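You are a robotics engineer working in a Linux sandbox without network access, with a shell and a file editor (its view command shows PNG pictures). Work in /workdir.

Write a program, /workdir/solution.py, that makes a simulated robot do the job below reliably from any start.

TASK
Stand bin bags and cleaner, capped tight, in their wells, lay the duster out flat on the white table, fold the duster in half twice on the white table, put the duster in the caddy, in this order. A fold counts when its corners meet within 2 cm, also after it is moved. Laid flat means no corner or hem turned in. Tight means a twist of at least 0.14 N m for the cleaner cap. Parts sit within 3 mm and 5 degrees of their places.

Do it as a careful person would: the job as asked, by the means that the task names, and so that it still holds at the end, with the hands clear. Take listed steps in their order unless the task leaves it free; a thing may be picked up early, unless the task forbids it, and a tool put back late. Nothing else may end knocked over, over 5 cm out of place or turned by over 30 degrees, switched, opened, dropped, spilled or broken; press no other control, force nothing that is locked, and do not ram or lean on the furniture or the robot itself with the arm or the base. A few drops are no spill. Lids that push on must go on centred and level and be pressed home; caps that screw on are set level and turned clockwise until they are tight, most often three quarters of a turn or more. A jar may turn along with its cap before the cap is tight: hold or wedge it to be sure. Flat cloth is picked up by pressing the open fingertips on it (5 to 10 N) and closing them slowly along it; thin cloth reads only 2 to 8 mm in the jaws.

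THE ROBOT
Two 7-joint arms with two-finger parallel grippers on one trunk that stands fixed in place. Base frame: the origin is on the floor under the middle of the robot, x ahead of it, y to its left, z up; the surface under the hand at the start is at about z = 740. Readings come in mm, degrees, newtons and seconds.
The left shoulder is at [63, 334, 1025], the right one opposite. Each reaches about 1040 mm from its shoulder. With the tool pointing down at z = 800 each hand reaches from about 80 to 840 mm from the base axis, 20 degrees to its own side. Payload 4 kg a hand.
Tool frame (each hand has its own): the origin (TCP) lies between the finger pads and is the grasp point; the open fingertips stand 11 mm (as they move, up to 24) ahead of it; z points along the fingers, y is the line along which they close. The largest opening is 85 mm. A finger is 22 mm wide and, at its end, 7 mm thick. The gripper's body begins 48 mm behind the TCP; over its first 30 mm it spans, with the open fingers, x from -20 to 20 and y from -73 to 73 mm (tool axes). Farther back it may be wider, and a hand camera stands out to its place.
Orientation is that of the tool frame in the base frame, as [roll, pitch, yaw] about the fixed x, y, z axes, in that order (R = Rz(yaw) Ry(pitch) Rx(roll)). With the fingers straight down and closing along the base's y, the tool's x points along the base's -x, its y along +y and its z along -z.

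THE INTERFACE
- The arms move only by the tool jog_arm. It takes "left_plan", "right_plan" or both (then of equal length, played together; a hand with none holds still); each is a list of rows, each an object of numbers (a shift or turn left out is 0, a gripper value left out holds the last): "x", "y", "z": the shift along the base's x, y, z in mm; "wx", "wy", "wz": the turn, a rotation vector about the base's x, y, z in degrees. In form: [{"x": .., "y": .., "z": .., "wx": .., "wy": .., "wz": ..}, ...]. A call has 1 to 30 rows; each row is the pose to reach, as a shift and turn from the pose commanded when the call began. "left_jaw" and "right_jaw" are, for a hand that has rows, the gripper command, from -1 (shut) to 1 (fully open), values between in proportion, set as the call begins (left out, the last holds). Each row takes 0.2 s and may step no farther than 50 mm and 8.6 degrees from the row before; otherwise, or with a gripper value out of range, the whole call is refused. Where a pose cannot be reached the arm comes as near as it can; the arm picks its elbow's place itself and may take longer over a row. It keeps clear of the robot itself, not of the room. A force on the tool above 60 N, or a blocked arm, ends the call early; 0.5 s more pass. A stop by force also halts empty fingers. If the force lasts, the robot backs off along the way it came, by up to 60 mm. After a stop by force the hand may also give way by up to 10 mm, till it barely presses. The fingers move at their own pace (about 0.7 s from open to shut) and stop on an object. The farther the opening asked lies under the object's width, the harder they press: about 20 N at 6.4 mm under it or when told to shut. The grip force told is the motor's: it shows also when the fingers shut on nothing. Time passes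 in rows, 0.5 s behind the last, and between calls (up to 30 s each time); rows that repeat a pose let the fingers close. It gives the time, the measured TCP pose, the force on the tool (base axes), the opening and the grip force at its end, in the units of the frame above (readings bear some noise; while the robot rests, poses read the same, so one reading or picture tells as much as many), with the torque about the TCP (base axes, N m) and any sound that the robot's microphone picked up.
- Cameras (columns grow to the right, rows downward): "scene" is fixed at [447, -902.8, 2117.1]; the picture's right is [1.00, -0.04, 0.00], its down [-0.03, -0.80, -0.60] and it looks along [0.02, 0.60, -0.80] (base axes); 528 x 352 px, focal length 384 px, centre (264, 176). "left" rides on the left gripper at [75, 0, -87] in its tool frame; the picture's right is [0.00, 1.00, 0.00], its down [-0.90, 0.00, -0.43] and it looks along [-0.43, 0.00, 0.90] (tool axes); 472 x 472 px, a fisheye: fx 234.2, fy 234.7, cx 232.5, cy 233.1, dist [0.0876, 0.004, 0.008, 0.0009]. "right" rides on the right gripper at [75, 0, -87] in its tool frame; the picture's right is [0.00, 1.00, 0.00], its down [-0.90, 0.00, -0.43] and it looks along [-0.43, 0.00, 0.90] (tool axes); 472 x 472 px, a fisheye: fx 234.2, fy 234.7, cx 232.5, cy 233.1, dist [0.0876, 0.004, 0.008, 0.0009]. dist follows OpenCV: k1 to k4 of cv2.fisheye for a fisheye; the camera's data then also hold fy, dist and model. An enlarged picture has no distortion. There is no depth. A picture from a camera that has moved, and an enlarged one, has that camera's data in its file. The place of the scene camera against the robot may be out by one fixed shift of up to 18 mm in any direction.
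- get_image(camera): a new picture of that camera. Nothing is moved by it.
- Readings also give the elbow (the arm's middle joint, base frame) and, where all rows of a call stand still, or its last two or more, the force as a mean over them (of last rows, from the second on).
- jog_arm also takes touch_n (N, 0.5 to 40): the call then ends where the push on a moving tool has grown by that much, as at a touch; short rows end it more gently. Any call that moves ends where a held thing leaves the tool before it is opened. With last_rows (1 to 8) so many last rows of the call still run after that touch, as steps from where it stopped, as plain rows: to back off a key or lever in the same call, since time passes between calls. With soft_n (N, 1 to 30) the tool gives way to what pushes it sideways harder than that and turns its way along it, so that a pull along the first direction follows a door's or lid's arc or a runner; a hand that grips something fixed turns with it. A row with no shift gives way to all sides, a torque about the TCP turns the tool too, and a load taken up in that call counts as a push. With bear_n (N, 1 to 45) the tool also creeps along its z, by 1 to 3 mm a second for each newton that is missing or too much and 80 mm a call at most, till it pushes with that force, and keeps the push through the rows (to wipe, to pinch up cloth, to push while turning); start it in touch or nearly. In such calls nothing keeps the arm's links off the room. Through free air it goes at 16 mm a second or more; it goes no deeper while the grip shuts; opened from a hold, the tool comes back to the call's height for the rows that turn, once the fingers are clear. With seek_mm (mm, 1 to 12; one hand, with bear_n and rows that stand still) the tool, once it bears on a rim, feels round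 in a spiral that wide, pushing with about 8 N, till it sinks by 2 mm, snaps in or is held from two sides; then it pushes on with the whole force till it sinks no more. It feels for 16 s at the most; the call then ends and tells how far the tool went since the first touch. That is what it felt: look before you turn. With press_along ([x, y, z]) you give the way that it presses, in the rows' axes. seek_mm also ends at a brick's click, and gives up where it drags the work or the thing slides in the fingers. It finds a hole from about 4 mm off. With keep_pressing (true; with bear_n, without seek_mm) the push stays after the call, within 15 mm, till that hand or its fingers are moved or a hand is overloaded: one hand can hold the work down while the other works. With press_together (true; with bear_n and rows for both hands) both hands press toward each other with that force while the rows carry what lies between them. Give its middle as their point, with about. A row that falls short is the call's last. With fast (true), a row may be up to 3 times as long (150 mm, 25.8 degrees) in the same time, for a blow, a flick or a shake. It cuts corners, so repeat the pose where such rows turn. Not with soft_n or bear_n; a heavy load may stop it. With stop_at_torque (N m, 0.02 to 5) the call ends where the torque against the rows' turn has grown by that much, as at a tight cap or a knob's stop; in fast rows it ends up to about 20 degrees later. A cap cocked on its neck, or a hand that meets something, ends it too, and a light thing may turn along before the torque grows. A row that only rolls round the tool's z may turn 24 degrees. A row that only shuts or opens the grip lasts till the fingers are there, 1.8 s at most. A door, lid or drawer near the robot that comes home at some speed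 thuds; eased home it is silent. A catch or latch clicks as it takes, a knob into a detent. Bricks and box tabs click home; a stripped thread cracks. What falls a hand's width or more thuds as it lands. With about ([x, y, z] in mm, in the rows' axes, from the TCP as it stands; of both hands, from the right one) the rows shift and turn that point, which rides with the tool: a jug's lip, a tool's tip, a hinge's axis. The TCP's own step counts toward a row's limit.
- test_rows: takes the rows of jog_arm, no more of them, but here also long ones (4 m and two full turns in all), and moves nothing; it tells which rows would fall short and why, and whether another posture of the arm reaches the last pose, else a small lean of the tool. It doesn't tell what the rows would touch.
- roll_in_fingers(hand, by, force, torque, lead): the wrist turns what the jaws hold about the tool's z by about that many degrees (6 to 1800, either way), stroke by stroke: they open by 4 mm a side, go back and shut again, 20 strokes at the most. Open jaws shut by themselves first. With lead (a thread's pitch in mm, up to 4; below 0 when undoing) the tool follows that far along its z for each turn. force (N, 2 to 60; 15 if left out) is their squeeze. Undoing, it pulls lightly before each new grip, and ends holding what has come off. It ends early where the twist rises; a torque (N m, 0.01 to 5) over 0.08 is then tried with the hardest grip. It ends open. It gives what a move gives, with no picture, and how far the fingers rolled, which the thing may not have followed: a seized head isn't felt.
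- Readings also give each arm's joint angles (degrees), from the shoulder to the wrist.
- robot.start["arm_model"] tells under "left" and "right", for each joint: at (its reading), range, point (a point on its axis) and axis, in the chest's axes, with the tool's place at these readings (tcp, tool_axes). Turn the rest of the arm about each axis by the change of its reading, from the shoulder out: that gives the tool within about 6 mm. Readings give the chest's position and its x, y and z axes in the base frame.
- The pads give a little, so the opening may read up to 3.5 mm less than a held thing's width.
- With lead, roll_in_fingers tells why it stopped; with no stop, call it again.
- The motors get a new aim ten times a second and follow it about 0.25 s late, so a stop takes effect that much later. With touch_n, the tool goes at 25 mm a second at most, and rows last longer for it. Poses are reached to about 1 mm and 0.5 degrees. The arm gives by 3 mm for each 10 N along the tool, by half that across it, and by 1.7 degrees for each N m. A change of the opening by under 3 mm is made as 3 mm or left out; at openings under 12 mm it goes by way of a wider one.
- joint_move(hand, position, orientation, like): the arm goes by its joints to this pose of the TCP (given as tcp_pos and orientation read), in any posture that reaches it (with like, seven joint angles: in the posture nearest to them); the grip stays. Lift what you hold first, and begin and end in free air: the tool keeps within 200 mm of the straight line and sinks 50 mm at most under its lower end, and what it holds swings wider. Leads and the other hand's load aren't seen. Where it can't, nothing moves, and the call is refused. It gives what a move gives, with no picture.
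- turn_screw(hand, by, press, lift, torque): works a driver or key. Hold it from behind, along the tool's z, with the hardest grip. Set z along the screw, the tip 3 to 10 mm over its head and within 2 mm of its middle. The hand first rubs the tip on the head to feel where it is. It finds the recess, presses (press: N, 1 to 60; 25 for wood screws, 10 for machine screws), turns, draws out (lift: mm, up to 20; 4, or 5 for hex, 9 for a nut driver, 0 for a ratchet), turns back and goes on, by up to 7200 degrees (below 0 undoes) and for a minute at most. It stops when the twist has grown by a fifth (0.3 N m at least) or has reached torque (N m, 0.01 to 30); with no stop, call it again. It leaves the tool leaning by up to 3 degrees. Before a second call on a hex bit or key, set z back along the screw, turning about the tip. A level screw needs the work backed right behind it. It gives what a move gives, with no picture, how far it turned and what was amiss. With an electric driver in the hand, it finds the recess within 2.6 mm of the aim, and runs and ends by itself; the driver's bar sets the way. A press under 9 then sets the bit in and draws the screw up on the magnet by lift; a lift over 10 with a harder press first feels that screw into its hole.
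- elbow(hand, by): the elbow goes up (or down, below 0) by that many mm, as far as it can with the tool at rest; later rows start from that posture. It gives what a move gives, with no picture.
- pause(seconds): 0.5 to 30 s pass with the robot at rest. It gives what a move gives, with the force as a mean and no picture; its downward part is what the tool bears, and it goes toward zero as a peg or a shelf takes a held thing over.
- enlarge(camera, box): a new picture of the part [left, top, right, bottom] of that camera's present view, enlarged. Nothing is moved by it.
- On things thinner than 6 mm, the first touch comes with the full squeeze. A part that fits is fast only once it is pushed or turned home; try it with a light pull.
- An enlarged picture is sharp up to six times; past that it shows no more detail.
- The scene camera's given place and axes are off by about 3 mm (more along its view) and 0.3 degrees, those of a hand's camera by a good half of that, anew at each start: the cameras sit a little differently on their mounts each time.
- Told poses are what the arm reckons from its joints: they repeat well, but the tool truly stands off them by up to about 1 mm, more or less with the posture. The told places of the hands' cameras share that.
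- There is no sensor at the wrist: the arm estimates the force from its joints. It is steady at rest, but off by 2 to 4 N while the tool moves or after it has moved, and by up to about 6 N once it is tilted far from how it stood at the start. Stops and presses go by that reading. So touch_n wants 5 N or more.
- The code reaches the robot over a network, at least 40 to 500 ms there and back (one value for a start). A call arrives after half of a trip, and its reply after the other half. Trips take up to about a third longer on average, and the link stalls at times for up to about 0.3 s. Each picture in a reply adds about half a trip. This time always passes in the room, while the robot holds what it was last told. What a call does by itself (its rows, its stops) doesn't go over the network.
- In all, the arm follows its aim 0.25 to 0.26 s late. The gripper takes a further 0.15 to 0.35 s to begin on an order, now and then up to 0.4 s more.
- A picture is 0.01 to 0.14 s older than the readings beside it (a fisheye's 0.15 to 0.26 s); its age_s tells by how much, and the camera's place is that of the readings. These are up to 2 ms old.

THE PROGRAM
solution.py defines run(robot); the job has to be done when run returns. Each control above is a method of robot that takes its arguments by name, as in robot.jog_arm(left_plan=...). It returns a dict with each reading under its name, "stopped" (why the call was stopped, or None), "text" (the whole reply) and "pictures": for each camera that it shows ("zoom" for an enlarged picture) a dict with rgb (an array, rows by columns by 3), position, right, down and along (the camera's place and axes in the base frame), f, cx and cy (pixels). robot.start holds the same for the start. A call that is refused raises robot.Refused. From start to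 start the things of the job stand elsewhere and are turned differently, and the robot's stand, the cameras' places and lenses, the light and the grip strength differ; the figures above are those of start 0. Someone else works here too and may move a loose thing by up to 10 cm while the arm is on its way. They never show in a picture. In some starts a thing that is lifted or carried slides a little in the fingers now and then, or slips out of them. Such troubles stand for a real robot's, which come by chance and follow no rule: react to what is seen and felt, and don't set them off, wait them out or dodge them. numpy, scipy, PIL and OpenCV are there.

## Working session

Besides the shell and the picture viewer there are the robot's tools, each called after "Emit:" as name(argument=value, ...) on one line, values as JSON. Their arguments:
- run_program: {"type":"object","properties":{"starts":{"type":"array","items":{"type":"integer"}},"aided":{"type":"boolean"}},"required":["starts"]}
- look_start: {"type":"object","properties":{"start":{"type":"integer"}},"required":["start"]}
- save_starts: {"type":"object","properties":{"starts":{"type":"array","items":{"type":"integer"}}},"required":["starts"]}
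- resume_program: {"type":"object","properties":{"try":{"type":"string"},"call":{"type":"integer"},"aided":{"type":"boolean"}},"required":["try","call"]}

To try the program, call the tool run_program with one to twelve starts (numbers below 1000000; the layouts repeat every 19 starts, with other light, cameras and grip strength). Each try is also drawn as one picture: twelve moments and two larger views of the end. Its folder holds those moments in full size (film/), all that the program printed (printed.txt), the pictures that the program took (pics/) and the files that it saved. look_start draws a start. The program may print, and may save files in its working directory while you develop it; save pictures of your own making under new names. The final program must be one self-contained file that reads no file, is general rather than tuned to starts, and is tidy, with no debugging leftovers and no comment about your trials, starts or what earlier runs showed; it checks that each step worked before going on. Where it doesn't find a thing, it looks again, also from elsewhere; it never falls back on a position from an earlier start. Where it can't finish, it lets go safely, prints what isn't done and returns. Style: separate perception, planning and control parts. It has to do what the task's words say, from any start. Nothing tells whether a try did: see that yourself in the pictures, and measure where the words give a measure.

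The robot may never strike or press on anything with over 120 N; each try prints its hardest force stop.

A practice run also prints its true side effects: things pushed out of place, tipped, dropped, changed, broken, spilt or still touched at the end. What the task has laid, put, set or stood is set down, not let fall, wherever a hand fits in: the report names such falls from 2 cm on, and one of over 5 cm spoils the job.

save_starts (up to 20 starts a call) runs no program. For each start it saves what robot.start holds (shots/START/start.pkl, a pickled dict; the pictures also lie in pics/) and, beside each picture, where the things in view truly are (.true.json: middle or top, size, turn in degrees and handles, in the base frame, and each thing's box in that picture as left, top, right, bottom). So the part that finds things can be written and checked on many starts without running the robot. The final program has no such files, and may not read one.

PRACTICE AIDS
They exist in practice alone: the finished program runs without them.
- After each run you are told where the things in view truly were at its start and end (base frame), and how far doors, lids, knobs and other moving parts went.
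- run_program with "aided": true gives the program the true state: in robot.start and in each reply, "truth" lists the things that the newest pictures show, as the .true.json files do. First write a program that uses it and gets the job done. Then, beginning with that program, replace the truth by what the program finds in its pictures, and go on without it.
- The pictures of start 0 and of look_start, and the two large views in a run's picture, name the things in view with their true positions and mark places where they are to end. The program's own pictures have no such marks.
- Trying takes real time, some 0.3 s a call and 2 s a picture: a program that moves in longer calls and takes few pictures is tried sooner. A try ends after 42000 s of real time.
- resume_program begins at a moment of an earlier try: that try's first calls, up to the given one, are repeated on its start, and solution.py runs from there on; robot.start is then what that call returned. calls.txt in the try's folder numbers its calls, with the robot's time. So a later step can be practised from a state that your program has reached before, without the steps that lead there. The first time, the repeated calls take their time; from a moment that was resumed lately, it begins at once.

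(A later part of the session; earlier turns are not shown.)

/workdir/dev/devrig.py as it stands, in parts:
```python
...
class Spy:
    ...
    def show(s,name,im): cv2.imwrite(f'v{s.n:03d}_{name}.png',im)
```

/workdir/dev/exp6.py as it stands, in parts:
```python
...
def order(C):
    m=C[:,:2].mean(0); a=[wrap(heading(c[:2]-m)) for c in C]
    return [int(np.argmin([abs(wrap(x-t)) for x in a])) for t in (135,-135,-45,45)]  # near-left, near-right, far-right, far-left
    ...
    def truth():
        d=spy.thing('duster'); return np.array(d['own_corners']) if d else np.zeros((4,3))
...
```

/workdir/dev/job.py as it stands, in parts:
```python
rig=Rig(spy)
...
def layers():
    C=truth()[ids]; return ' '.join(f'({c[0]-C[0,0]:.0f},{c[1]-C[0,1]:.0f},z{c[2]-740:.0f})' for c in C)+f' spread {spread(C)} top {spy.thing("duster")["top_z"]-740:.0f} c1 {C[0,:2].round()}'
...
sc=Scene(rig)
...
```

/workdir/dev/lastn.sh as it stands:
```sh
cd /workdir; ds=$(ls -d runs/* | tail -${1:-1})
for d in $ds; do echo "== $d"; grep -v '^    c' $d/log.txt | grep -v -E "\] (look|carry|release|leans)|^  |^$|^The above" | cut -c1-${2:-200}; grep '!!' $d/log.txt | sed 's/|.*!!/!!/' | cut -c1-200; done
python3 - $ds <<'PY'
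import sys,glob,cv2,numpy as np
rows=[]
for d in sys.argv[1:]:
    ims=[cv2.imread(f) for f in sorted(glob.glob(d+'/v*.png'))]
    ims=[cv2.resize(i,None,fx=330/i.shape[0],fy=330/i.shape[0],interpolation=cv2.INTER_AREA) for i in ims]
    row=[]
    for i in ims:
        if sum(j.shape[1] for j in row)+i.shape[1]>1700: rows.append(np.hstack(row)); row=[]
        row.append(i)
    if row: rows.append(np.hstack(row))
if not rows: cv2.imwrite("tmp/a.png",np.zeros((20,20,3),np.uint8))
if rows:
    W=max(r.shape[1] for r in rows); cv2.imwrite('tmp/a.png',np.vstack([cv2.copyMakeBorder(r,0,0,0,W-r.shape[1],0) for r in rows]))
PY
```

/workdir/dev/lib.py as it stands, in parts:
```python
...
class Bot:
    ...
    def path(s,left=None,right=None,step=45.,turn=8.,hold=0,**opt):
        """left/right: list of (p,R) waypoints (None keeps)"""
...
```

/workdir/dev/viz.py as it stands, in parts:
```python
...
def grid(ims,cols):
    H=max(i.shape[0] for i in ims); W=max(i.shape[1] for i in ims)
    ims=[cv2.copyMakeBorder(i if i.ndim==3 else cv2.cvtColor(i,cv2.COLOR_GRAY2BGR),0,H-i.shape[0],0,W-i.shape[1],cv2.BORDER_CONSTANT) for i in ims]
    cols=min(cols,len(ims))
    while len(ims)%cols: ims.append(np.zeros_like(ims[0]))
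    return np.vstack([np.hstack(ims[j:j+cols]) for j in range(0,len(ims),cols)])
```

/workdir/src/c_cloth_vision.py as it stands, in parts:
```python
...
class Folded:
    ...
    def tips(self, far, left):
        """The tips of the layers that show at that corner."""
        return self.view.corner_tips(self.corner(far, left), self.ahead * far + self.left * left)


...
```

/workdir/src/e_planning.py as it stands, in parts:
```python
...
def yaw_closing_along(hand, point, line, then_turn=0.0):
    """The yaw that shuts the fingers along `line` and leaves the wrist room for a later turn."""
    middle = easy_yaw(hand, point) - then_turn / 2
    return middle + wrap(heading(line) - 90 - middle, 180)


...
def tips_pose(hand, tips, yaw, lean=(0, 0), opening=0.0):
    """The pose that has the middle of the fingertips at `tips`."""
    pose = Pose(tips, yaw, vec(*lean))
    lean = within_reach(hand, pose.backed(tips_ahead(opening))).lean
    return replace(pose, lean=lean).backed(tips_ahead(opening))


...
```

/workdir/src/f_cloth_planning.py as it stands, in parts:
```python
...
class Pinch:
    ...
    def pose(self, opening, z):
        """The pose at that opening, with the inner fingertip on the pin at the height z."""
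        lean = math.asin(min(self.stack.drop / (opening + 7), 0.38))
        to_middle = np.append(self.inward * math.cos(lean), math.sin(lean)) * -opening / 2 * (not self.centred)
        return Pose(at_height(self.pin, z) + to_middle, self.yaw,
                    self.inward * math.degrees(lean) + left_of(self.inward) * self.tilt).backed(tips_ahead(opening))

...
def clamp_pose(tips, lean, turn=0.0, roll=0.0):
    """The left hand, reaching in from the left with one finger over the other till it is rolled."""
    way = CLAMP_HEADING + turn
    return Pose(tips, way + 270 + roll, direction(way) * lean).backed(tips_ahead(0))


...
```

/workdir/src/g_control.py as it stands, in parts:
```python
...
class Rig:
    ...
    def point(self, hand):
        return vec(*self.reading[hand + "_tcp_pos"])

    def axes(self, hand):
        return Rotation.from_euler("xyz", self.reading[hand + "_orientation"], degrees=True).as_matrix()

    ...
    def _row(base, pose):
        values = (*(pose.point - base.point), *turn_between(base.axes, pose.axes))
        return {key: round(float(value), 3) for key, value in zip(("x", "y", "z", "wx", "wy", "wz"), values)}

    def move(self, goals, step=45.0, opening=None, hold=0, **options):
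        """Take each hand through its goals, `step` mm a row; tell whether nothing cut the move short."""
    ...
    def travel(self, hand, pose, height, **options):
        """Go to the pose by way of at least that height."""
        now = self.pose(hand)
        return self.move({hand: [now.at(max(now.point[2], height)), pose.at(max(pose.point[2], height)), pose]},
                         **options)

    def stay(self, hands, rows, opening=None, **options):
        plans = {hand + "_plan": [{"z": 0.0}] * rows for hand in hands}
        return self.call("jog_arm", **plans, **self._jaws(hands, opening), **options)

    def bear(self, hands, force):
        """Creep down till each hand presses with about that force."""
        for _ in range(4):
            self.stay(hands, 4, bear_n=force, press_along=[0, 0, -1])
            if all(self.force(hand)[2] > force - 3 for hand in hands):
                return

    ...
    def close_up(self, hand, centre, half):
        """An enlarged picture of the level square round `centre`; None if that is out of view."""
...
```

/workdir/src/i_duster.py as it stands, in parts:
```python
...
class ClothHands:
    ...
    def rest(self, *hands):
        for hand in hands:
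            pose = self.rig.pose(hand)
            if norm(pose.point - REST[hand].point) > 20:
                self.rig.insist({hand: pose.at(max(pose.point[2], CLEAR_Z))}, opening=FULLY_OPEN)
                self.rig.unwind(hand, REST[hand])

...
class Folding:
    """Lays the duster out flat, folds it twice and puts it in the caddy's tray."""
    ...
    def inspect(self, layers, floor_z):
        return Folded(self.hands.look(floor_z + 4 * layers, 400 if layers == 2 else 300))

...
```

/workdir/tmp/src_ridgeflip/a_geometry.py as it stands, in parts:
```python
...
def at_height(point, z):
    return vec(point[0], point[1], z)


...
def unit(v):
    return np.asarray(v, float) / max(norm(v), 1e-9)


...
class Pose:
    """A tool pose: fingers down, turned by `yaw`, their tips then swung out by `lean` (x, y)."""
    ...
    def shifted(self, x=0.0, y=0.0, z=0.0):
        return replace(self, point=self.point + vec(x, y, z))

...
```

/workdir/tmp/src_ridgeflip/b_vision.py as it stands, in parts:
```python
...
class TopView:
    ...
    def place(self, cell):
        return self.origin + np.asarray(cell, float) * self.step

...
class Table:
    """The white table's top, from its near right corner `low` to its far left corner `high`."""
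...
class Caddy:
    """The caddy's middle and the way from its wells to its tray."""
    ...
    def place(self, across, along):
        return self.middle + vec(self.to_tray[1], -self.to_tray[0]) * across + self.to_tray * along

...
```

```bash
cd /workdir; cat > dev/batch.sh <<'EOF'
cd /workdir
for d in runs/$1_*; do echo "== $d rounds $(grep -c -E '\] (_spread|_trail)' $d/log.txt)"; sed -n '/FLAT/,$p' $d/log.txt | grep -v '^    c' | grep -v -E "\] (look|carry|release|pinch)|^  |^$|^The above|^Traceback|^sol\.|RAISED|^During" | sed -E 's/ t=[0-9]+ r=[0-9]+//; s/FL \[[^]]*\] FR \[[^]]*\] //; s/inspect //' | cut -c1-${2:-170}; grep -E '!!|REFUSED' $d/log.txt | sed 's/|.*!!/!!/' | cut -c1-150 | grep -v -E "seek|let go|leaves|left the" | head -${3:-3}; done
EOF
sh dev/batch.sh 084
```

```text
== runs/084_start38 rounds 3
[290] lay_flat FLAT pred a 4 b -1 diag 414 416 sides [296, 293, 291, 293] top 12
[313] smooth pred a 18 b 23 diag 395 424 sides [289, 289, 294, 287] top 10
[321] Trouble: the duster could not be carried all the way.
[329] Traceback (most recent call last):
    c143 t=274.9 jog_arm bear_n=8 stop_at_torque=0.45 !! stopped in row 5 (right hand): the torque grew by the amount asked; the commanded pose is now
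    c152 t=288.4 jog_arm bear_n=8 stop_at_torque=0.45 !! stopped in row 2 (right hand): the torque grew by the amount asked; the commanded pose is now
    c321 t=608.9 jog_arm  !! left hand out of reach, approached as far as the arm can: row 19 (row 19: joint 4 at its end (1 is at the shoulder); shor
== runs/084_start41 rounds 6
[348] lay_flat FLAT pred a -7 b -1 diag 416 410 sides [290, 293, 296, 289] top 13
[373] smooth pred a 17 b 21 diag 395 423 sides [289, 291, 293, 285] top 11
[381] Trouble: the duster could not be carried all the way.
[389] Traceback (most recent call last):
    c139 t=276.2 jog_arm bear_n=8 stop_at_torque=0.45 !! stopped in row 7 (right hand): the torque grew by the amount asked; the commanded pose is now
    c148 t=289.0 jog_arm bear_n=8 stop_at_torque=0.45 !! stopped in row 2 (right hand): the torque grew by the amount asked; the commanded pose is now
    c381 t=751.4 jog_arm  !! left hand out of reach, approached as far as the arm can: row 20 (row 20: joint 4 at its end (1 is at the shoulder); shor
== runs/084_start42 rounds 6
[323] lay_flat FLAT pred a 7 b -3 diag 413 416 sides [297, 296, 287, 292] top 13
[348] smooth pred a 16 b 23 diag 397 425 sides [288, 295, 294, 286] top 10
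[371] skew 0.2 size [153. 307.] area 0.518 || left (2,-12,z9) right (-8,-11,z9) c4 [576. 267.] c1 [578. -30.]
[386] skew -0.0 size [154. 306.] area 0.517 || left (2,-9,z2) right (-7,-10,z9) c4 [575. 672.] c1 [584. 378.]
[390] clamp (6.1, 'left (6,-12,z8) right (-7,-11,z9) c4 [569. 678.] c1 [584. 381.]')
[399] skew 0.0 size [157. 157.] area 0.272 || (0,0,z3) (-7,-11,z9) (-6,-20,z18) (-8,-21,z24) spread 22 top 36 c1 [584. 379.]
[415] skew 6.3 size [149. 159.] area 0.264 || (0,0,z3) (6,13,z8) (5,22,z20) (5,21,z26) spread 23 top 37 c1 [442. 342.]
[425] skew -0.1 size [152. 165.] area 0.266 || (0,0,z-4) (6,13,z4) (4,21,z17) (4,19,z23) spread 21 top 36 c1 [369. 345.]
[429] clamp (9.9, '(0,0,z10) (7,15,z16) (5,25,z21) (4,23,z25) spread 25 top 37 c1 [369. 340.]')
[441] skew 16.0 size [151. 164.] area 0.252 || (0,0,z7) (11,15,z21) (6,19,z35) (3,15,z39) spread 20 top 48 c1 [ 593. -191.]
[443] END (0,0,z7) (11,15,z21) (6,19,z35) (3,15,z39) spread 20 top 48 c1 [ 593. -191.]
    c137 t=239.8 jog_arm bear_n=8 stop_at_torque=0.45 !! stopped in row 7 (right hand): the torque grew by the amount asked; the commanded pose is now
    c146 t=250.9 jog_arm bear_n=8 stop_at_torque=0.45 !! stopped in row 2 (right hand): the torque grew by the amount asked; the commanded pose is now
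    c286 t=488.9 jog_arm left_jaw=0.22 right_jaw=0.22 !! left hand out of reach, approached as far as the arm can: row 14 (row 14: the arm would meet 
== runs/084_start43 rounds 4
[288] lay_flat FLAT pred a -3 b 4 diag 414 415 sides [289, 295, 296, 293] top 13
[311] smooth pred a 16 b 23 diag 398 426 sides [288, 295, 295, 286] top 11
[334] skew -0.7 size [157. 308.] area 0.530 || left (11,-11,z13) right (3,-12,z6) c4 [519. 166.] c1 [ 524. -129.]
[350] skew 0.9 size [153. 305.] area 0.522 || left (11,-7,z4) right (3,-11,z6) c4 [517. 572.] c1 [530. 279.]
[354] clamp (5.2, 'left (11,-9,z20) right (3,-11,z6) c4 [516. 571.] c1 [531. 284.]')
[363] skew 0.0 size [151. 157.] area 0.267 || (0,0,z3) (3,-12,z7) (1,-19,z16) (-3,-14,z30) spread 19 top 31 c1 [531. 281.]
[378] skew 3.2 size [150. 158.] area 0.263 || (0,0,z3) (-3,12,z7) (-1,20,z16) (5,14,z27) spread 20 top 32 c1 [400. 352.]
[389] skew -2.8 size [154. 164.] area 0.263 || (0,0,z-7) (-3,11,z-2) (-4,20,z13) (2,12,z23) spread 20 top 31 c1 [327. 350.]
[393] clamp (8.4, '(0,0,z10) (-4,15,z16) (-4,24,z23) (2,19,z23) spread 24 top 31 c1 [327. 342.]')
[406] skew 10.0 size [154. 167.] area 0.264 || (0,0,z7) (-1,14,z9) (2,17,z20) (3,5,z38) spread 17 top 42 c1 [ 549. -285.]
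[408] END (0,0,z7) (-1,14,z9) (2,17,z20) (3,5,z38) spread 17 top 42 c1 [ 549. -285.]
    c137 t=236.9 jog_arm bear_n=8 stop_at_torque=0.45 !! stopped in row 6 (right hand): the torque grew by the amount asked; the commanded pose is now
    c146 t=248.0 jog_arm bear_n=8 stop_at_torque=0.45 !! stopped in row 2 (right hand): the torque grew by the amount asked; the commanded pose is now
== runs/084_start45 rounds 24
    c138 t=237.3 jog_arm bear_n=8 stop_at_torque=0.45 !! stopped in row 7 (right hand): the torque grew by the amount asked; the commanded pose is now
    c147 t=248.3 jog_arm bear_n=8 stop_at_torque=0.45 !! stopped in row 2 (right hand): the torque grew by the amount asked; the commanded pose is now
== runs/084_start46 rounds 4
[293] lay_flat FLAT pred a -5 b 7 diag 413 415 sides [285, 293, 297, 295] top 15
[318] smooth pred a 14 b 28 diag 395 425 sides [282, 295, 296, 286] top 13
[326] Trouble: the duster could not be carried all the way.
[334] Traceback (most recent call last):
    c93 t=190.3 jog_arm touch_n=7 !! stopped in row 8 (right hand): the force on the tool changed by as much as was asked; the commanded pose now lies
    c136 t=293.4 jog_arm bear_n=8 stop_at_torque=0.45 !! stopped in row 7 (right hand): the torque grew by the amount asked; the commanded pose is now
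    c145 t=307.7 jog_arm bear_n=8 stop_at_torque=0.45 !! stopped in row 2 (right hand): the torque grew by the amount asked; the commanded pose is now
== runs/084_start48 rounds 4
[296] lay_flat FLAT pred a 4 b -3 diag 410 411 sides [295, 291, 287, 288] top 14
[320] smooth pred a 18 b 22 diag 397 425 sides [289, 293, 293, 287] top 13
[343] skew -0.6 size [156. 304.] area 0.516 || left (5,-8,z14) right (3,-9,z11) c4 [519. 165.] c1 [ 518. -130.]
[358] skew 0.7 size [154. 301.] area 0.516 || left (6,-2,z0) right (4,-10,z11) c4 [517. 569.] c1 [525. 282.]
[362] clamp (6.1, 'left (8,-9,z25) right (4,-9,z11) c4 [513. 574.] c1 [526. 285.]')
[371] skew -2.0 size [153. 154.] area 0.264 || (0,0,z3) (3,-10,z8) (1,-22,z12) (-7,-24,z30) spread 25 top 40 c1 [527. 285.]
[387] skew 2.8 size [155. 152.] area 0.257 || (0,0,z3) (-3,10,z8) (-2,23,z11) (7,23,z29) spread 24 top 36 c1 [323. 343.]
[398] skew 2.3 size [152. 157.] area 0.256 || (0,0,z-5) (-5,10,z0) (-4,21,z10) (3,22,z23) spread 22 top 35 c1 [175. 346.]
[403] Trouble: the left hand did not close on the duster's overhanging edge.
[405] Traceback (most recent call last):
    c94 t=152.8 jog_arm touch_n=7 !! stopped in row 7 (right hand): the force on the tool changed by as much as was asked; the commanded pose now lies
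    c136 t=245.8 jog_arm bear_n=8 stop_at_torque=0.45 !! stopped in row 6 (right hand): the torque grew by the amount asked; the commanded pose is now
    c145 t=257.1 jog_arm bear_n=8 stop_at_torque=0.45 !! stopped in row 3 (right hand): the torque grew by the amount asked; the commanded pose is now
== runs/084_start50 rounds 6
[346] lay_flat FLAT pred a -14 b -4 diag 414 401 sides [286, 283, 296, 287] top 13
[370] smooth pred a 19 b 24 diag 395 425 sides [288, 291, 293, 287] top 14
[378] Trouble: the duster could not be carried all the way.
[386] Traceback (most recent call last):
    c145 t=243.2 jog_arm bear_n=8 stop_at_torque=0.45 !! stopped in row 6 (right hand): the torque grew by the amount asked; the commanded pose is now
    c154 t=253.8 jog_arm bear_n=8 stop_at_torque=0.45 !! stopped in row 2 (right hand): the torque grew by the amount asked; the commanded pose is now
    c378 t=632.9 jog_arm  !! left hand out of reach, approached as far as the arm can: row 17 (row 17: joint 4 at its end (1 is at the shoulder); shor
== runs/084_start53 rounds 8
[408] lay_flat FLAT pred a 6 b 4 diag 414 421 sides [297, 295, 295, 294] top 9
[434] smooth pred a 15 b 19 diag 403 427 sides [292, 295, 296, 291] top 9
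[457] skew 0.1 size [156. 301.] area 0.524 || left (6,-6,z5) right (5,-8,z7) c4 [574. 268.] c1 [575. -28.]
[473] skew 0.2 size [153. 300.] area 0.523 || left (5,3,z-2) right (6,-7,z7) c4 [575. 670.] c1 [579. 383.]
[477] clamp (4.4, 'left (2,23,z13) right (5,-7,z7) c4 [570. 660.] c1 [582. 392.]')
[489] skew -14.1 size [175. 237.] area 0.341 || (0,0,z3) (5,-7,z8) (-9,-35,z20) (52,146,z3) spread 191 top 46 c1 [581. 391.]
[507] skew 3.9 size [174. 229.] area 0.341 || (0,0,z3) (-7,4,z8) (-2,37,z18) (2,-155,z3) spread 192 top 42 c1 [443. 368.]
[520] skew 0.1 size [174. 234.] area 0.345 || (0,0,z-2) (-7,5,z2) (0,37,z17) (-9,-156,z3) spread 193 top 40 c1 [376. 318.]
[526] Trouble: the left hand did not close on the duster's overhanging edge.
[528] Traceback (most recent call last):
    c143 t=293.8 jog_arm bear_n=8 stop_at_torque=0.45 !! stopped in row 6 (right hand): the torque grew by the amount asked; the commanded pose is now
    c152 t=308.0 jog_arm bear_n=8 stop_at_torque=0.45 !! stopped in row 2 (right hand): the torque grew by the amount asked; the commanded pose is now
== runs/084_start54 rounds 5
[341] lay_flat FLAT pred a -8 b 1 diag 414 409 sides [286, 295, 295, 288] top 15
[365] smooth pred a 18 b 26 diag 393 425 sides [286, 294, 293, 285] top 16
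[388] skew 0.0 size [152. 310.] area 0.518 || left (2,-12,z9) right (-11,-12,z17) c4 [572. 216.] c1 [575. -81.]
[403] skew 0.2 size [152. 309.] area 0.517 || left (2,-8,z7) right (-10,-12,z17) c4 [570. 620.] c1 [580. 326.]
[407] clamp (5.3, 'left (4,-11,z12) right (-10,-12,z17) c4 [568. 624.] c1 [580. 330.]')
[416] skew 0.2 size [153. 157.] area 0.267 || (0,0,z4) (-9,-12,z9) (-9,-20,z17) (-3,-12,z25) spread 22 top 37 c1 [581. 329.]
[431] skew 5.9 size [150. 158.] area 0.266 || (0,0,z4) (8,14,z8) (8,22,z16) (3,13,z26) spread 23 top 38 c1 [440. 346.]
[441] skew 0.0 size [154. 163.] area 0.266 || (0,0,z-9) (6,14,z6) (5,21,z14) (0,13,z22) spread 22 top 38 c1 [371. 348.]
[445] clamp (8.8, '(0,0,z10) (3,22,z18) (2,30,z24) (-3,24,z25) spread 30 top 39 c1 [374. 337.]')
[457] skew 8.7 size [154. 157.] area 0.272 || (0,0,z7) (9,14,z10) (7,17,z18) (0,1,z25) spread 18 top 46 c1 [ 600. -223.]
[459] END (0,0,z7) (9,14,z10) (7,17,z18) (0,1,z25) spread 18 top 46 c1 [ 600. -223.]
    c121 t=220.9 jog_arm bear_n=8 stop_at_torque=0.45 !! stopped in row 15 (right hand): the torque grew by the amount asked; the commanded pose is no
    c139 t=256.0 jog_arm bear_n=8 stop_at_torque=0.45 !! stopped in row 9 (right hand): the torque grew by the amount asked; the commanded pose is now
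    c148 t=268.3 jog_arm bear_n=8 stop_at_torque=0.45 !! stopped in row 2 (right hand): the torque grew by the amount asked; the commanded pose is now
```

```bash
cd /workdir && sed -i 's/grep -v -E "seek|let go|leaves|left the"/grep -v -E "seek|let go|leaves|left the|torque grew|as much as was asked"/' dev/batch.sh; grep -E "\] (look|_spread|_trail|Trouble)" runs/084_start45/log.txt | sed -E 's/ t=[0-9]+ r=[0-9]+//' | cut -c1-100 | paste - - | head -30; python3 - <<'EOF'
import glob,cv2,sys
sys.path.insert(0,'/workdir/dev')
from viz import grid
fs=sorted(glob.glob('/workdir/runs/084_start45/v*.png'))
ims=[cv2.resize(cv2.imread(f),None,fx=0.5,fy=0.5,interpolation=cv2.INTER_AREA) for f in fs]
cv2.imwrite('/workdir/tmp/a.png',grid(ims,6))
EOF
```

```text
[186] look area 0.35 runs [176, 96, 66, 40, 38] corners 6	[201] _trail [[569,137,743],[477,229,743],[320,125,743],[417,-48,743]] open=0.46 top=790
[211] look area 0.50 runs [248, 172, 62] corners 6	[227] _spread span 200 side -1 turn 37
[237] look area 0.77 runs [298, 232, 208] corners 5	[253] _spread span 250 side 1 turn -89
[263] look area 0.90 runs [292, 260, 250] corners 3	[278] _spread span 244 side 1 turn 2
[288] look area 0.91 runs [294, 258, 258] corners 5	[304] _spread span 246 side 1 turn 2
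[314] look area 0.91 runs [292, 260, 260] corners 3	[330] _spread span 244 side 1 turn 0
[340] look area 0.91 runs [292, 260, 260] corners 5	[357] _spread span 244 side 1 turn 0
[367] look area 0.91 runs [292, 260, 260] corners 4	[382] _spread span 244 side 1 turn 0
[392] look area 0.91 runs [292, 260, 260] corners 5	[407] _spread span 244 side 1 turn 0
[417] look area 0.90 runs [290, 262, 258] corners 5	[433] _spread span 242 side 1 turn 0
[443] look area 0.90 runs [292, 260, 252] corners 5	[460] _spread span 244 side 1 turn -0
[470] look area 0.91 runs [294, 260, 256] corners 4	[485] _spread span 246 side 1 turn 1
[495] look area 0.90 runs [292, 260, 258] corners 5	[510] _spread span 244 side 1 turn 1
[520] look area 0.91 runs [292, 260, 260] corners 4	[536] _spread span 244 side 1 turn 1
[546] look area 0.91 runs [290, 260, 260] corners 6	[561] _spread span 242 side 1 turn 0
[571] look area 0.91 runs [290, 262, 260] corners 5	[587] _spread span 242 side 1 turn 0
[597] look area 0.91 runs [292, 260, 260] corners 5	[612] _spread span 244 side 1 turn 1
[622] look area 0.91 runs [294, 260, 258] corners 4	[638] _spread span 246 side 1 turn 2
[648] look area 0.91 runs [292, 260, 258] corners 3	[664] _spread span 244 side 1 turn 0
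[674] look area 0.90 runs [290, 260, 260] corners 5	[690] _spread span 242 side 1 turn -0
[700] look area 0.91 runs [292, 260, 260] corners 3	[717] _spread span 244 side 1 turn -0
[727] look area 0.91 runs [294, 260, 260] corners 4	[744] _spread span 246 side 1 turn 0
[754] look area 0.91 runs [292, 260, 260] corners 2	[769] _spread span 244 side 1 turn 0
[779] look area 0.90 runs [292, 260, 258] corners 4	[796] _spread span 244 side 1 turn 0
[796] Trouble: the duster did not come to lie flat.	
```

View /workdir/tmp/a.png

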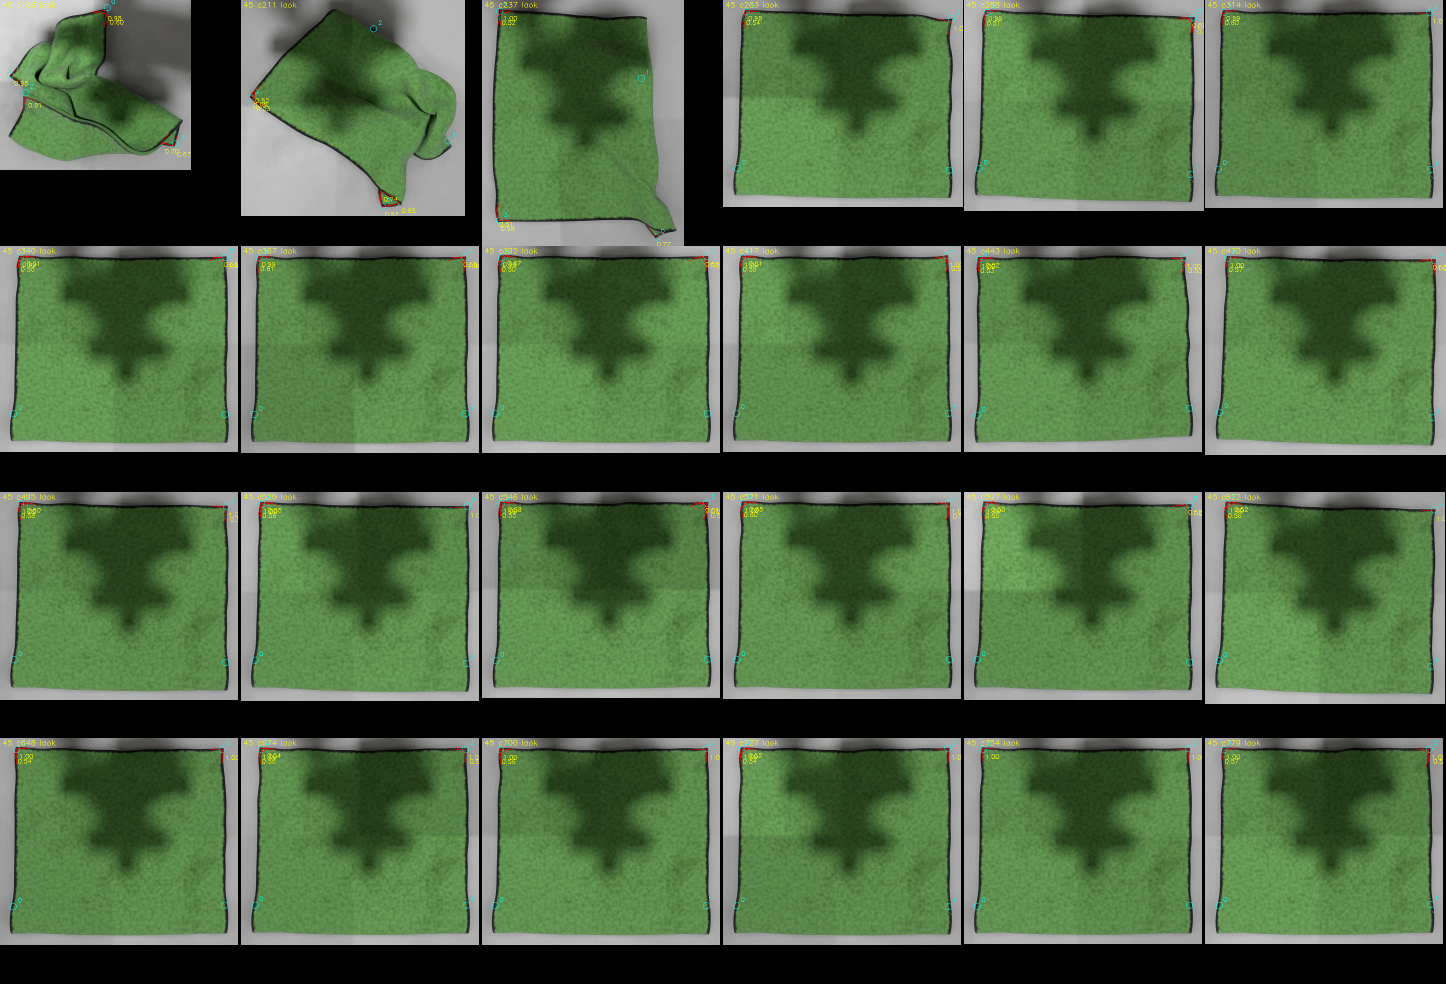

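```bash
cd /workdir && grep -E "c(399|40[0-3]) " runs/084_start48/log.txt | cut -c1-420; echo; grep -E "c47[4-8] " runs/084_start53/log.txt | cut -c1-300; echo; grep -h -E "out of reach" runs/084_*/log.txt | sed 's/|.*!!/!!/' | cut -c1-420; python3 - <<'EOF'
import glob,cv2,sys
sys.path.insert(0,'/workdir/dev')
from viz import grid
fs=[]
for s,ns in ((42,(348,371,386,399,425,441)),(43,(311,334,350,363,389,406)),(54,(365,388,403,416,441,457)),(53,(434,457,473,489)),(48,(358,398))):
    fs+=[f'/workdir/runs/084_start{s}/v{n}_look.png' for n in ns]
ims=[cv2.imread(f) for f in fs]
ims=[cv2.resize(i,None,fx=300/max(i.shape),fy=300/max(i.shape),interpolation=cv2.INTER_AREA) for i in ims]
cv2.imwrite('/workdir/tmp/a.png',grid(ims,6))
EOF
```

```text
    c399 t=717.0 jog_arm left_jaw=0.79 |l n=30 p=[161.7,414.8,883.3] f=[0.2,-1.9,-3.9] tz=-0.13 o=76.2 g=0.0 j=[-58,25,30,136,-25,66,93] # [[178,368,763],[171,367,750],[170,356,740],[175,346,735]] open=0.26 top=775
    c400 t=718.6 jog_arm left_jaw=0.79 |l n=7 p=[161.6,414.2,792.7] f=[0.8,-0.7,-3.5] tz=-0.32 o=76.2 g=0.1 j=[-71,64,20,120,-30,74,108] !! left hand out of reach, approached as far as the arm can: row 5 (row 5: the arm would meet the robot's body; short by 10.0 mm and 0.0 degrees) # [[178,368,763],[171,367,750],[170,356,740],[175,346,735]] open=0.26 top=775
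    c401 t=719.4 jog_arm touch_n=10 |l n=8 p=[161.8,414.1,793.0] f=[1.1,-0.5,-3.2] tz=-0.34 o=76.2 g=0.0 j=[-71,63,20,120,-30,74,108] !! left hand out of reach, approached as far as the arm can: row 1 (row 1: the arm would meet the robot's body; short by 10.0 mm and 0.0 degrees) # [[178,368,763],[171,367,750],[170,356,740],[175,346,735]] open=0.26 top=775
    c402 t=720.2 jog_arm  |l n=1 p=[161.8,414.2,793.1] f=[1.0,-0.5,-3.2] tz=-0.31 o=76.2 g=0.1 j=[-71,63,20,120,-30,74,108] !! left hand out of reach, approached as far as the arm can: row 1 (row 1: the arm would meet the robot's body; short by 40.0 mm and 0.0 degrees) # [[178,368,763],[171,367,750],[170,356,740],[175,346,735]] open=0.26 top=775
    c403 t=720.9 jog_arm  |l n=1 p=[161.8,414.1,793.0] f=[1.0,-0.5,-3.3] tz=-0.32 o=76.2 g=0.0 j=[-71,63,20,120,-30,74,108] !! left hand out of reach, approached as far as the arm can: row 1 (row 1: the arm would meet the robot's body; short by 40.0 mm and 0.0 degrees) # [[178,368,763],[171,367,750],[170,356,740],[175,346,735]] open=0.26 top=775

    c474 t=983.2 jog_arm left_jaw=0.41 |l n=13 p=[495.0,709.6,750.7] f=[0.8,-4.6,-1.6] tz=0.58 o=60.5 g=0.0 j=[-68,84,-10,42,-39,94,59] # [[575,670,718],[579,383,743],[585,376,747],[580,673,738]] open=0.51 top=757
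    c475 t=986.9 jog_arm touch_n=10 |l n=7 p=[528.9,656.4,752.0] f=[1.8,-2.0,-1.3] tz=0.35 o=60.5 g=0.0 j=[-65,79,-12,54,-41,85,61] # [[575,661,711],[579,383,743],[585,376,747],[580,673,738]] open=0.51 top=757
    c476 t=988.4 jog_arm left_jaw=-0.22 |l n=3 p=[522.8,665.0,754.7] f=[2.7,-1.5,-0.8] tz=0.24 o=33.2 g=0.0 j=[-65,80,-12,52,-40,86,61] # [[573,668,717],[579,383,743],[584,376,747],[578,673,738]] open=0.51 top=757
    c477 t=990.0 jog_arm left_jaw=-1.0 |l n=4 p=[522.6,667.2,757.8] f=[1.6,-2.3,2.7] tz=0.25 o=4.4 g=38.5 j=[-66,80,-12,52,-40,87,61] # [[570,660,708],[582,392,743],[587,385,747],[572,683,753]] open=0.5 top=762
    c478 t=996.1 jog_arm  |l n=25 p=[524.7,377.1,777.7] f=[0.6,-2.1,4.0] tz=0.26 o=2.9 g=38.9 j=[52,65,29,119,-100,-38,79] # [[633,537,743],[581,391,743],[586,384,747],[572,364,788]] open=0.34 top=788

    c321 t=608.9 jog_arm  !! left hand out of reach, approached as far as the arm can: row 19 (row 19: joint 4 at its end (1 is at the shoulder); short by 11.0 mm and 0.0 degrees) # [[573,27,743],[578,314,743],[600,313,743],[587,19,743]] open=0.29 top=865
    c381 t=751.4 jog_arm  !! left hand out of reach, approached as far as the arm can: row 20 (row 20: joint 4 at its end (1 is at the shoulder); short by 12.0 mm and 0.0 degrees) # [[589,268,749],[593,265,743],[586,-31,745],[602,-29,743]] open=0.31 top=861
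    c286 t=488.9 jog_arm left_jaw=0.22 right_jaw=0.22 !! left hand out of reach, approached as far as the arm can: row 14 (row 14: the arm would meet the other arm; short by 16.0 mm and 1.0 degrees) # [[409,237,753],[398,-60,744],[693,-67,747],[701,221,743]] open=1.0 top=753
    c326 t=680.3 jog_arm  !! left hand out of reach, approached as far as the arm can: row 18 (row 18: joint 4 at its end (1 is at the shoulder); short by 4.0 mm and 0.0 degrees) # [[581,-42,751],[593,252,743],[585,267,744],[585,-29,743]] open=0.32 top=863
    c400 t=718.6 jog_arm left_jaw=0.79 !! left hand out of reach, approached as far as the arm can: row 5 (row 5: the arm would meet the robot's body; short by 10.0 mm and 0.0 degrees) # [[178,368,763],[171,367,750],[170,356,740],[175,346,735]] open=0.26 top=775
    c401 t=719.4 jog_arm touch_n=10 !! left hand out of reach, approached as far as the arm can: row 1 (row 1: the arm would meet the robot's body; short by 10.0 mm and 0.0 degrees) # [[178,368,763],[171,367,750],[170,356,740],[175,346,735]] open=0.26 top=775
    c402 t=720.2 jog_arm  !! left hand out of reach, approached as far as the arm can: row 1 (row 1: the arm would meet the robot's body; short by 40.0 mm and 0.0 degrees) # [[178,368,763],[171,367,750],[170,356,740],[175,346,735]] open=0.26 top=775
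    c403 t=720.9 jog_arm  !! left hand out of reach, approached as far as the arm can: row 1 (row 1: the arm would meet the robot's body; short by 40.0 mm and 0.0 degrees) # [[178,368,763],[171,367,750],[170,356,740],[175,346,735]] open=0.26 top=775
    c378 t=632.9 jog_arm  !! left hand out of reach, approached as far as the arm can: row 17 (row 17: joint 4 at its end (1 is at the shoulder); short by 5.0 mm and 0.0 degrees) # [[587,309,744],[580,318,743],[570,22,743],[581,19,743]] open=0.26 top=868
```

View /workdir/tmp/a.png

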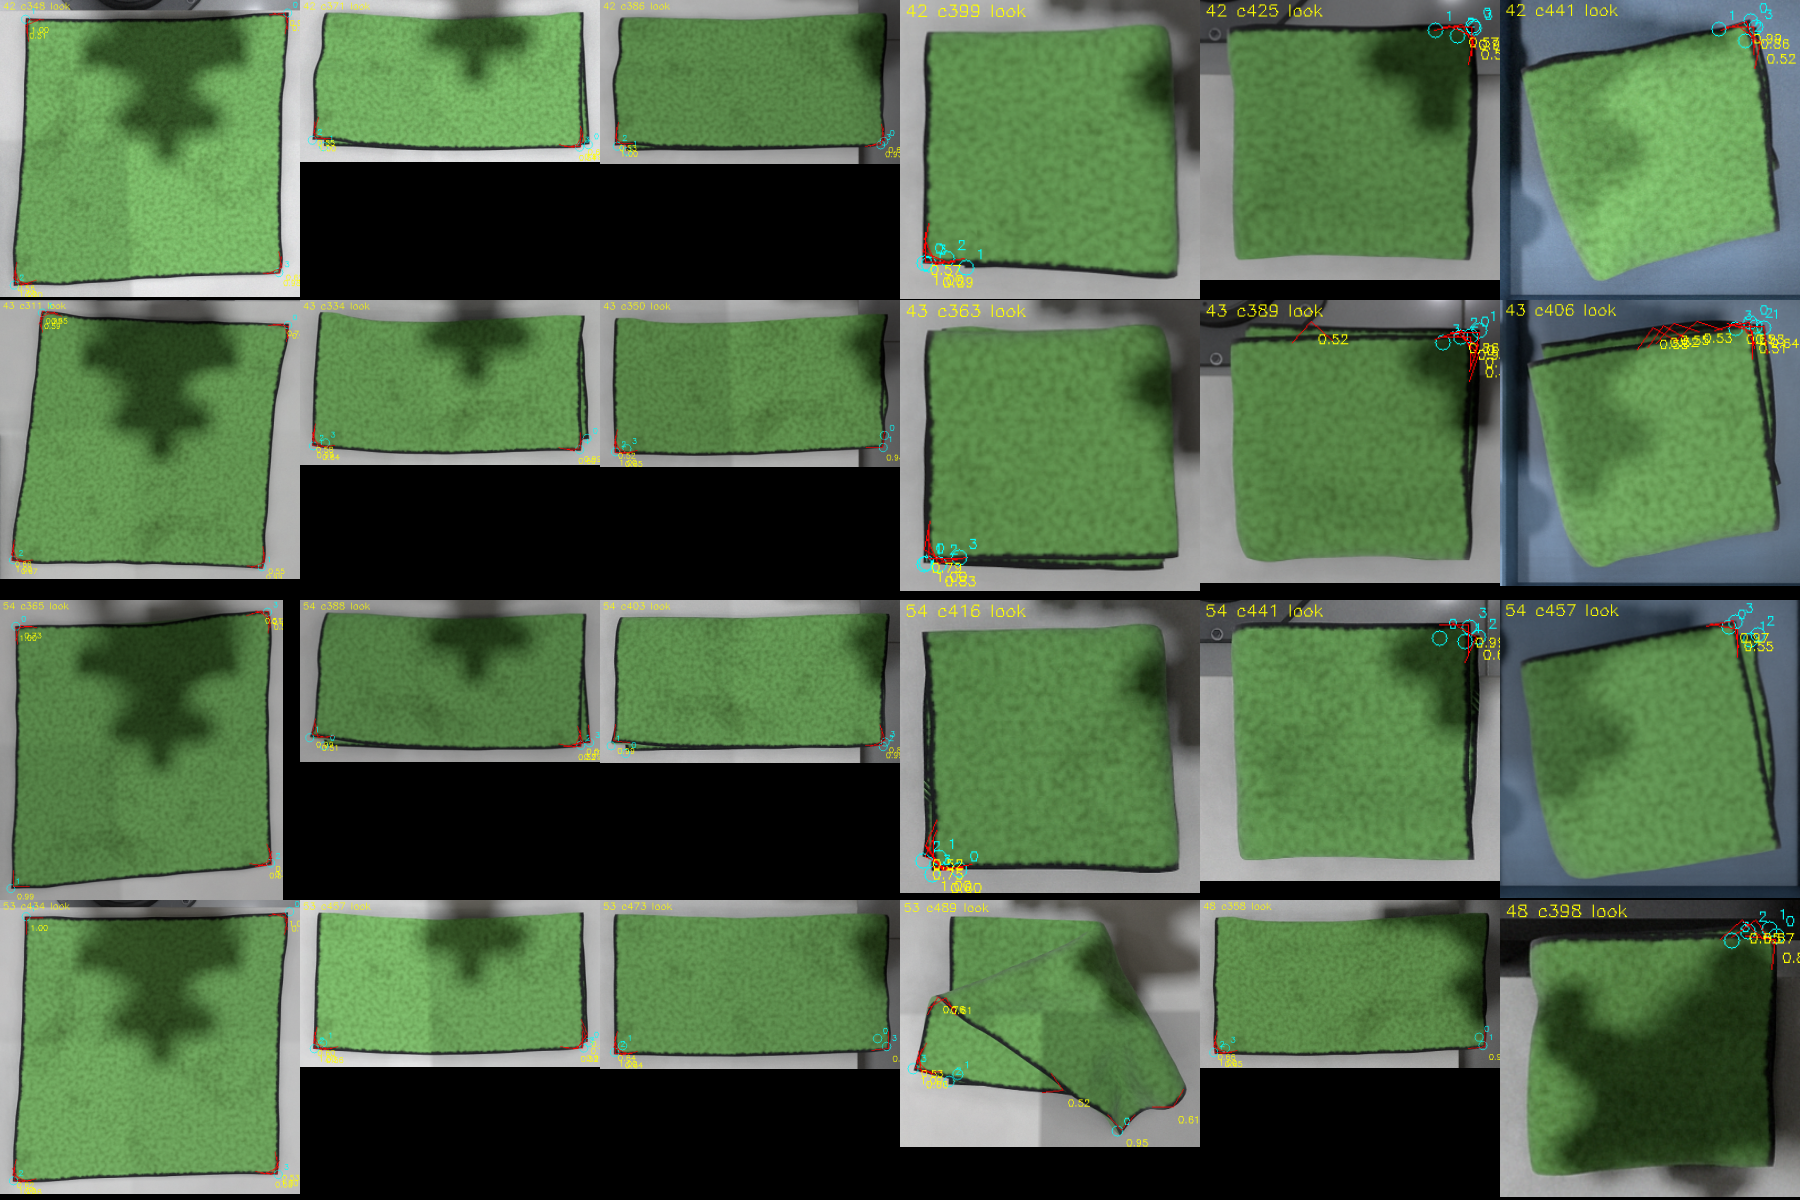

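```bash
cd /workdir && cat >> dev/job.py <<'EOF'
def resume(run,centre):
    """take table, caddy and corner ids from an earlier log"""
    global fo,hands,ids
    log=open(f'/workdir/runs/{run}/log.txt').read()
    n=[float(a) for a in re.findall(r'-?\d+\.\d*(?:e-?\d+)?',re.search(r'RIGID(.*)',log).group(1))]
    sc.table=Table(vec(*n[:2]),vec(*n[2:4])); sc.caddy=Caddy(vec(*n[4:6]),vec(*n[6:8])); rig.camera_error['right']=vec(*n[11:14])
    sc.standing={ROLL:at_height(sc.caddy.place(*WELL_PLACES[SMALL_WELL]),864),CAPPED:at_height(sc.caddy.place(*WELL_PLACES[LARGE_WELL]),891)}
    if 'FLAT' in log:
        o=order(np.array(json.loads(re.findall(r'# (\[\[.*?\]\])',log[:log.rindex('FLAT')])[-1]),float)); ids=[o[1],o[2],o[3],o[0]]
    fo=Folding(rig,sc); hands=fo.hands; hands.centre=vec(*centre) if centre is not None else sc.caddy.tray; rig.stay(['left'],1)
def can(hand,pose):
    r=spy._r.test_rows(**{hand+'_plan':[rig._row(rig.pose(hand),pose)]}); return r['text'].replace('\n',' ')[:150]
EOF
cat > tmp/trials.py <<'EOF'
exec(open('/workdir/dev/job.py').read())
resume(f'084_start{spy.no}',None)
p=fo.inspect(4,CADDY_FLOOR_Z)
hands.rest('left')
if spy.no==54:
    for y in (334,380,420,460,500):
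        g=clamp_pose(vec(183,y,749),68); 
        for k in (0,62): spy.say(y,k,can('left',g.shifted(*unit(g.lean)*-k,-5)))
    spy.say('TIPS',p.tips(-1,1).round(),truth()[ids])
def peek(name,tip):
    eye=at_height(tip+vec(-110,70),TABLE_Z+150); pose=Pose(eye,330.,vec(0,0)); pose=replace(pose,point=eye-pose.axes@CAMERA_ON_TOOL)
    rig.travel('right',pose,860,hold=2); c=rig.close_up('right',at_height(tip+vec(10,-10),TABLE_Z+20),50); spy.show(name,np.clip(c.rgb[...,::-1]*1.4,0,255).astype(np.uint8)); spy.say(name,layers())
tip=truth()[ids][3,:2]
rig.move({'right':rig.pose('right')},opening=85)
peek('before',tip)
yaw=yaw_closing_along('right',tip,p.ahead)
for d in (8,3):
    at=lambda k,z: tips_pose('right',at_height(tip+p.ahead*10+p.left*(11+k),z),yaw,opening=12)
    rig.travel('right',at(26,TABLE_Z+60),860,opening=12); rig.move({'right':[at(26,CADDY_FLOOR_Z+2),at(d,CADDY_FLOOR_Z+2)]},step=[20,4],hold=1); spy.say('pushed',layers())
    rig.move({'right':[at(26,CADDY_FLOOR_Z+2),at(26,TABLE_Z+70)]},step=[8,30]); rig.stay(['right'],2,opening=85); peek('tamped',tip)
at=lambda z: tips_pose('right',at_height(tip+p.ahead*16-p.left*16,z),yaw,opening=12)
rig.travel('right',at(TABLE_Z+60),860,opening=12); rig.move({'right':at(TABLE_Z+26)},step=6); rig.bear(['right'],8); spy.say('pressed',layers(),rig.point('right'))
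rig.move({'right':at(TABLE_Z+70)},step=8); rig.stay(['right'],2,opening=85); peek('patted',tip)
EOF
```

```text
(no output)
```

Emit:
resume_program(try="084_start54", call=457, aided=true)

```text
start 54: the program ran to its end; ended at 880 s after 38 calls; force stops 0; side effects: none; picture: runs/085_start54/film.png
truly, at the start (base frame, mm): cleaner bottle middle [455.0, -404.0, 810.0], turned 114.0 degrees; bin bag roll middle [440.0, -482.0, 800.0], turned -100.0 degrees; cleaner cap middle [469.0, -298.0, 750.0], turned 47.0 degrees; duster middle [671.0, 268.0, 761.0], its own corners [[555.0, 311.0, 751.0], [660.0, 168.0, 745.0], [661.0, 194.0, 791.0], [730.0, 407.0, 743.0]], 32% lying open; white table top [690.0, -10.0, 740.0], turned -90.0 degrees; caddy top [670.0, -280.0, 744.0], turned -90.0 degrees; caddy middle [670.0, -320.0, 762.0], turned -90.0 degrees
truly, at the end (base frame, mm): cleaner bottle middle [720.0, -432.0, 814.0], turned -10.0 degrees; bin bag roll middle [615.0, -432.0, 804.0], turned -115.0 degrees; cleaner cap middle [720.0, -432.0, 881.0], turned -78.0 degrees; duster middle [677.0, -274.0, 760.0], its own corners [[600.0, -222.0, 747.0], [609.0, -209.0, 750.0], [608.0, -206.0, 758.0], [599.0, -223.0, 765.0]], 27% lying open; white table top [690.0, -10.0, 740.0], turned -90.0 degrees; caddy top [670.0, -279.0, 744.0], turned -90.0 degrees; caddy middle [670.0, -319.0, 762.0], turned -90.0 degrees
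```

```bash
cd /workdir && sh dev/lastn.sh 1 230
```

```text
== runs/085_start54
[6 t=832 r=3] inspect FL [ 748. -189.] FR [ 771. -339.] skew 8.5 size [154. 157.] area 0.272 || (0,0,z7) (9,14,z10) (7,17,z18) (0,1,z25) spread 18 top 46 c1 [ 600. -223.]
[6 t=832 r=4] 334 0 left hand would fall short: row 1 (row 1: the arm would meet the robot's body; short by 37.0 mm and 6.0 degrees; no clear posture reaches the last pos
[6 t=832 r=4] 334 62 left hand would fall short: row 1 (row 1: the arm would meet the robot's body; short by 38.0 mm and 6.0 degrees; no clear posture reaches the last pos
[6 t=832 r=4] 380 0 left hand would fall short: row 1 (row 1: the arm would meet the robot's body; short by 26.0 mm and 5.0 degrees; no clear posture reaches the last pos
[6 t=832 r=5] 380 62 every row is in reach
[6 t=832 r=5] 420 0 left hand would fall short: row 1 (row 1: the arm would meet the robot's body; short by 6.0 mm and 1.0 degrees; no clear posture reaches the last pose
[6 t=832 r=5] 420 62 every row is in reach
[6 t=832 r=5] 460 0 every row is in reach
[6 t=832 r=5] 460 62 every row is in reach
[6 t=832 r=5] 500 0 every row is in reach
[6 t=832 r=5] 500 62 every row is in reach
[6 t=832 r=5] TIPS [[ 600. -221.]
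 [ 610. -207.]
 [ 606. -214.]
 [ 600. -223.]] [[ 600. -223.  747.]
 [ 609. -209.  750.]
 [ 607. -206.  758.]
 [ 600. -222.  765.]]
[9 t=841 r=9] before (0,0,z7) (9,14,z10) (7,17,z18) (0,1,z25) spread 18 top 46 c1 [ 600. -223.]
[11 t=846 r=16] pushed (0,0,z7) (10,8,z9) (10,8,z17) (-1,-2,z33) spread 15 top 45 c1 [ 600. -223.]
[15 t=854 r=24] tamped (0,0,z7) (10,13,z9) (8,15,z17) (0,0,z26) spread 17 top 46 c1 [ 600. -222.]
[17 t=859 r=29] pushed (0,0,z7) (11,4,z8) (10,6,z17) (-2,1,z39) spread 13 top 45 c1 [ 601. -227.]
[21 t=866 r=37] tamped (0,0,z7) (10,13,z9) (9,16,z18) (0,1,z26) spread 18 top 46 c1 [ 600. -223.]
[24 t=872 r=47] pressed (0,0,z6) (10,13,z7) (8,15,z12) (1,1,z18) spread 17 top 50 c1 [ 600. -223.] [ 618.2 -236.1  783.1]
[28 t=880 r=55] patted (0,0,z7) (9,13,z10) (8,16,z18) (-1,-1,z25) spread 19 top 48 c1 [ 600. -222.]
```

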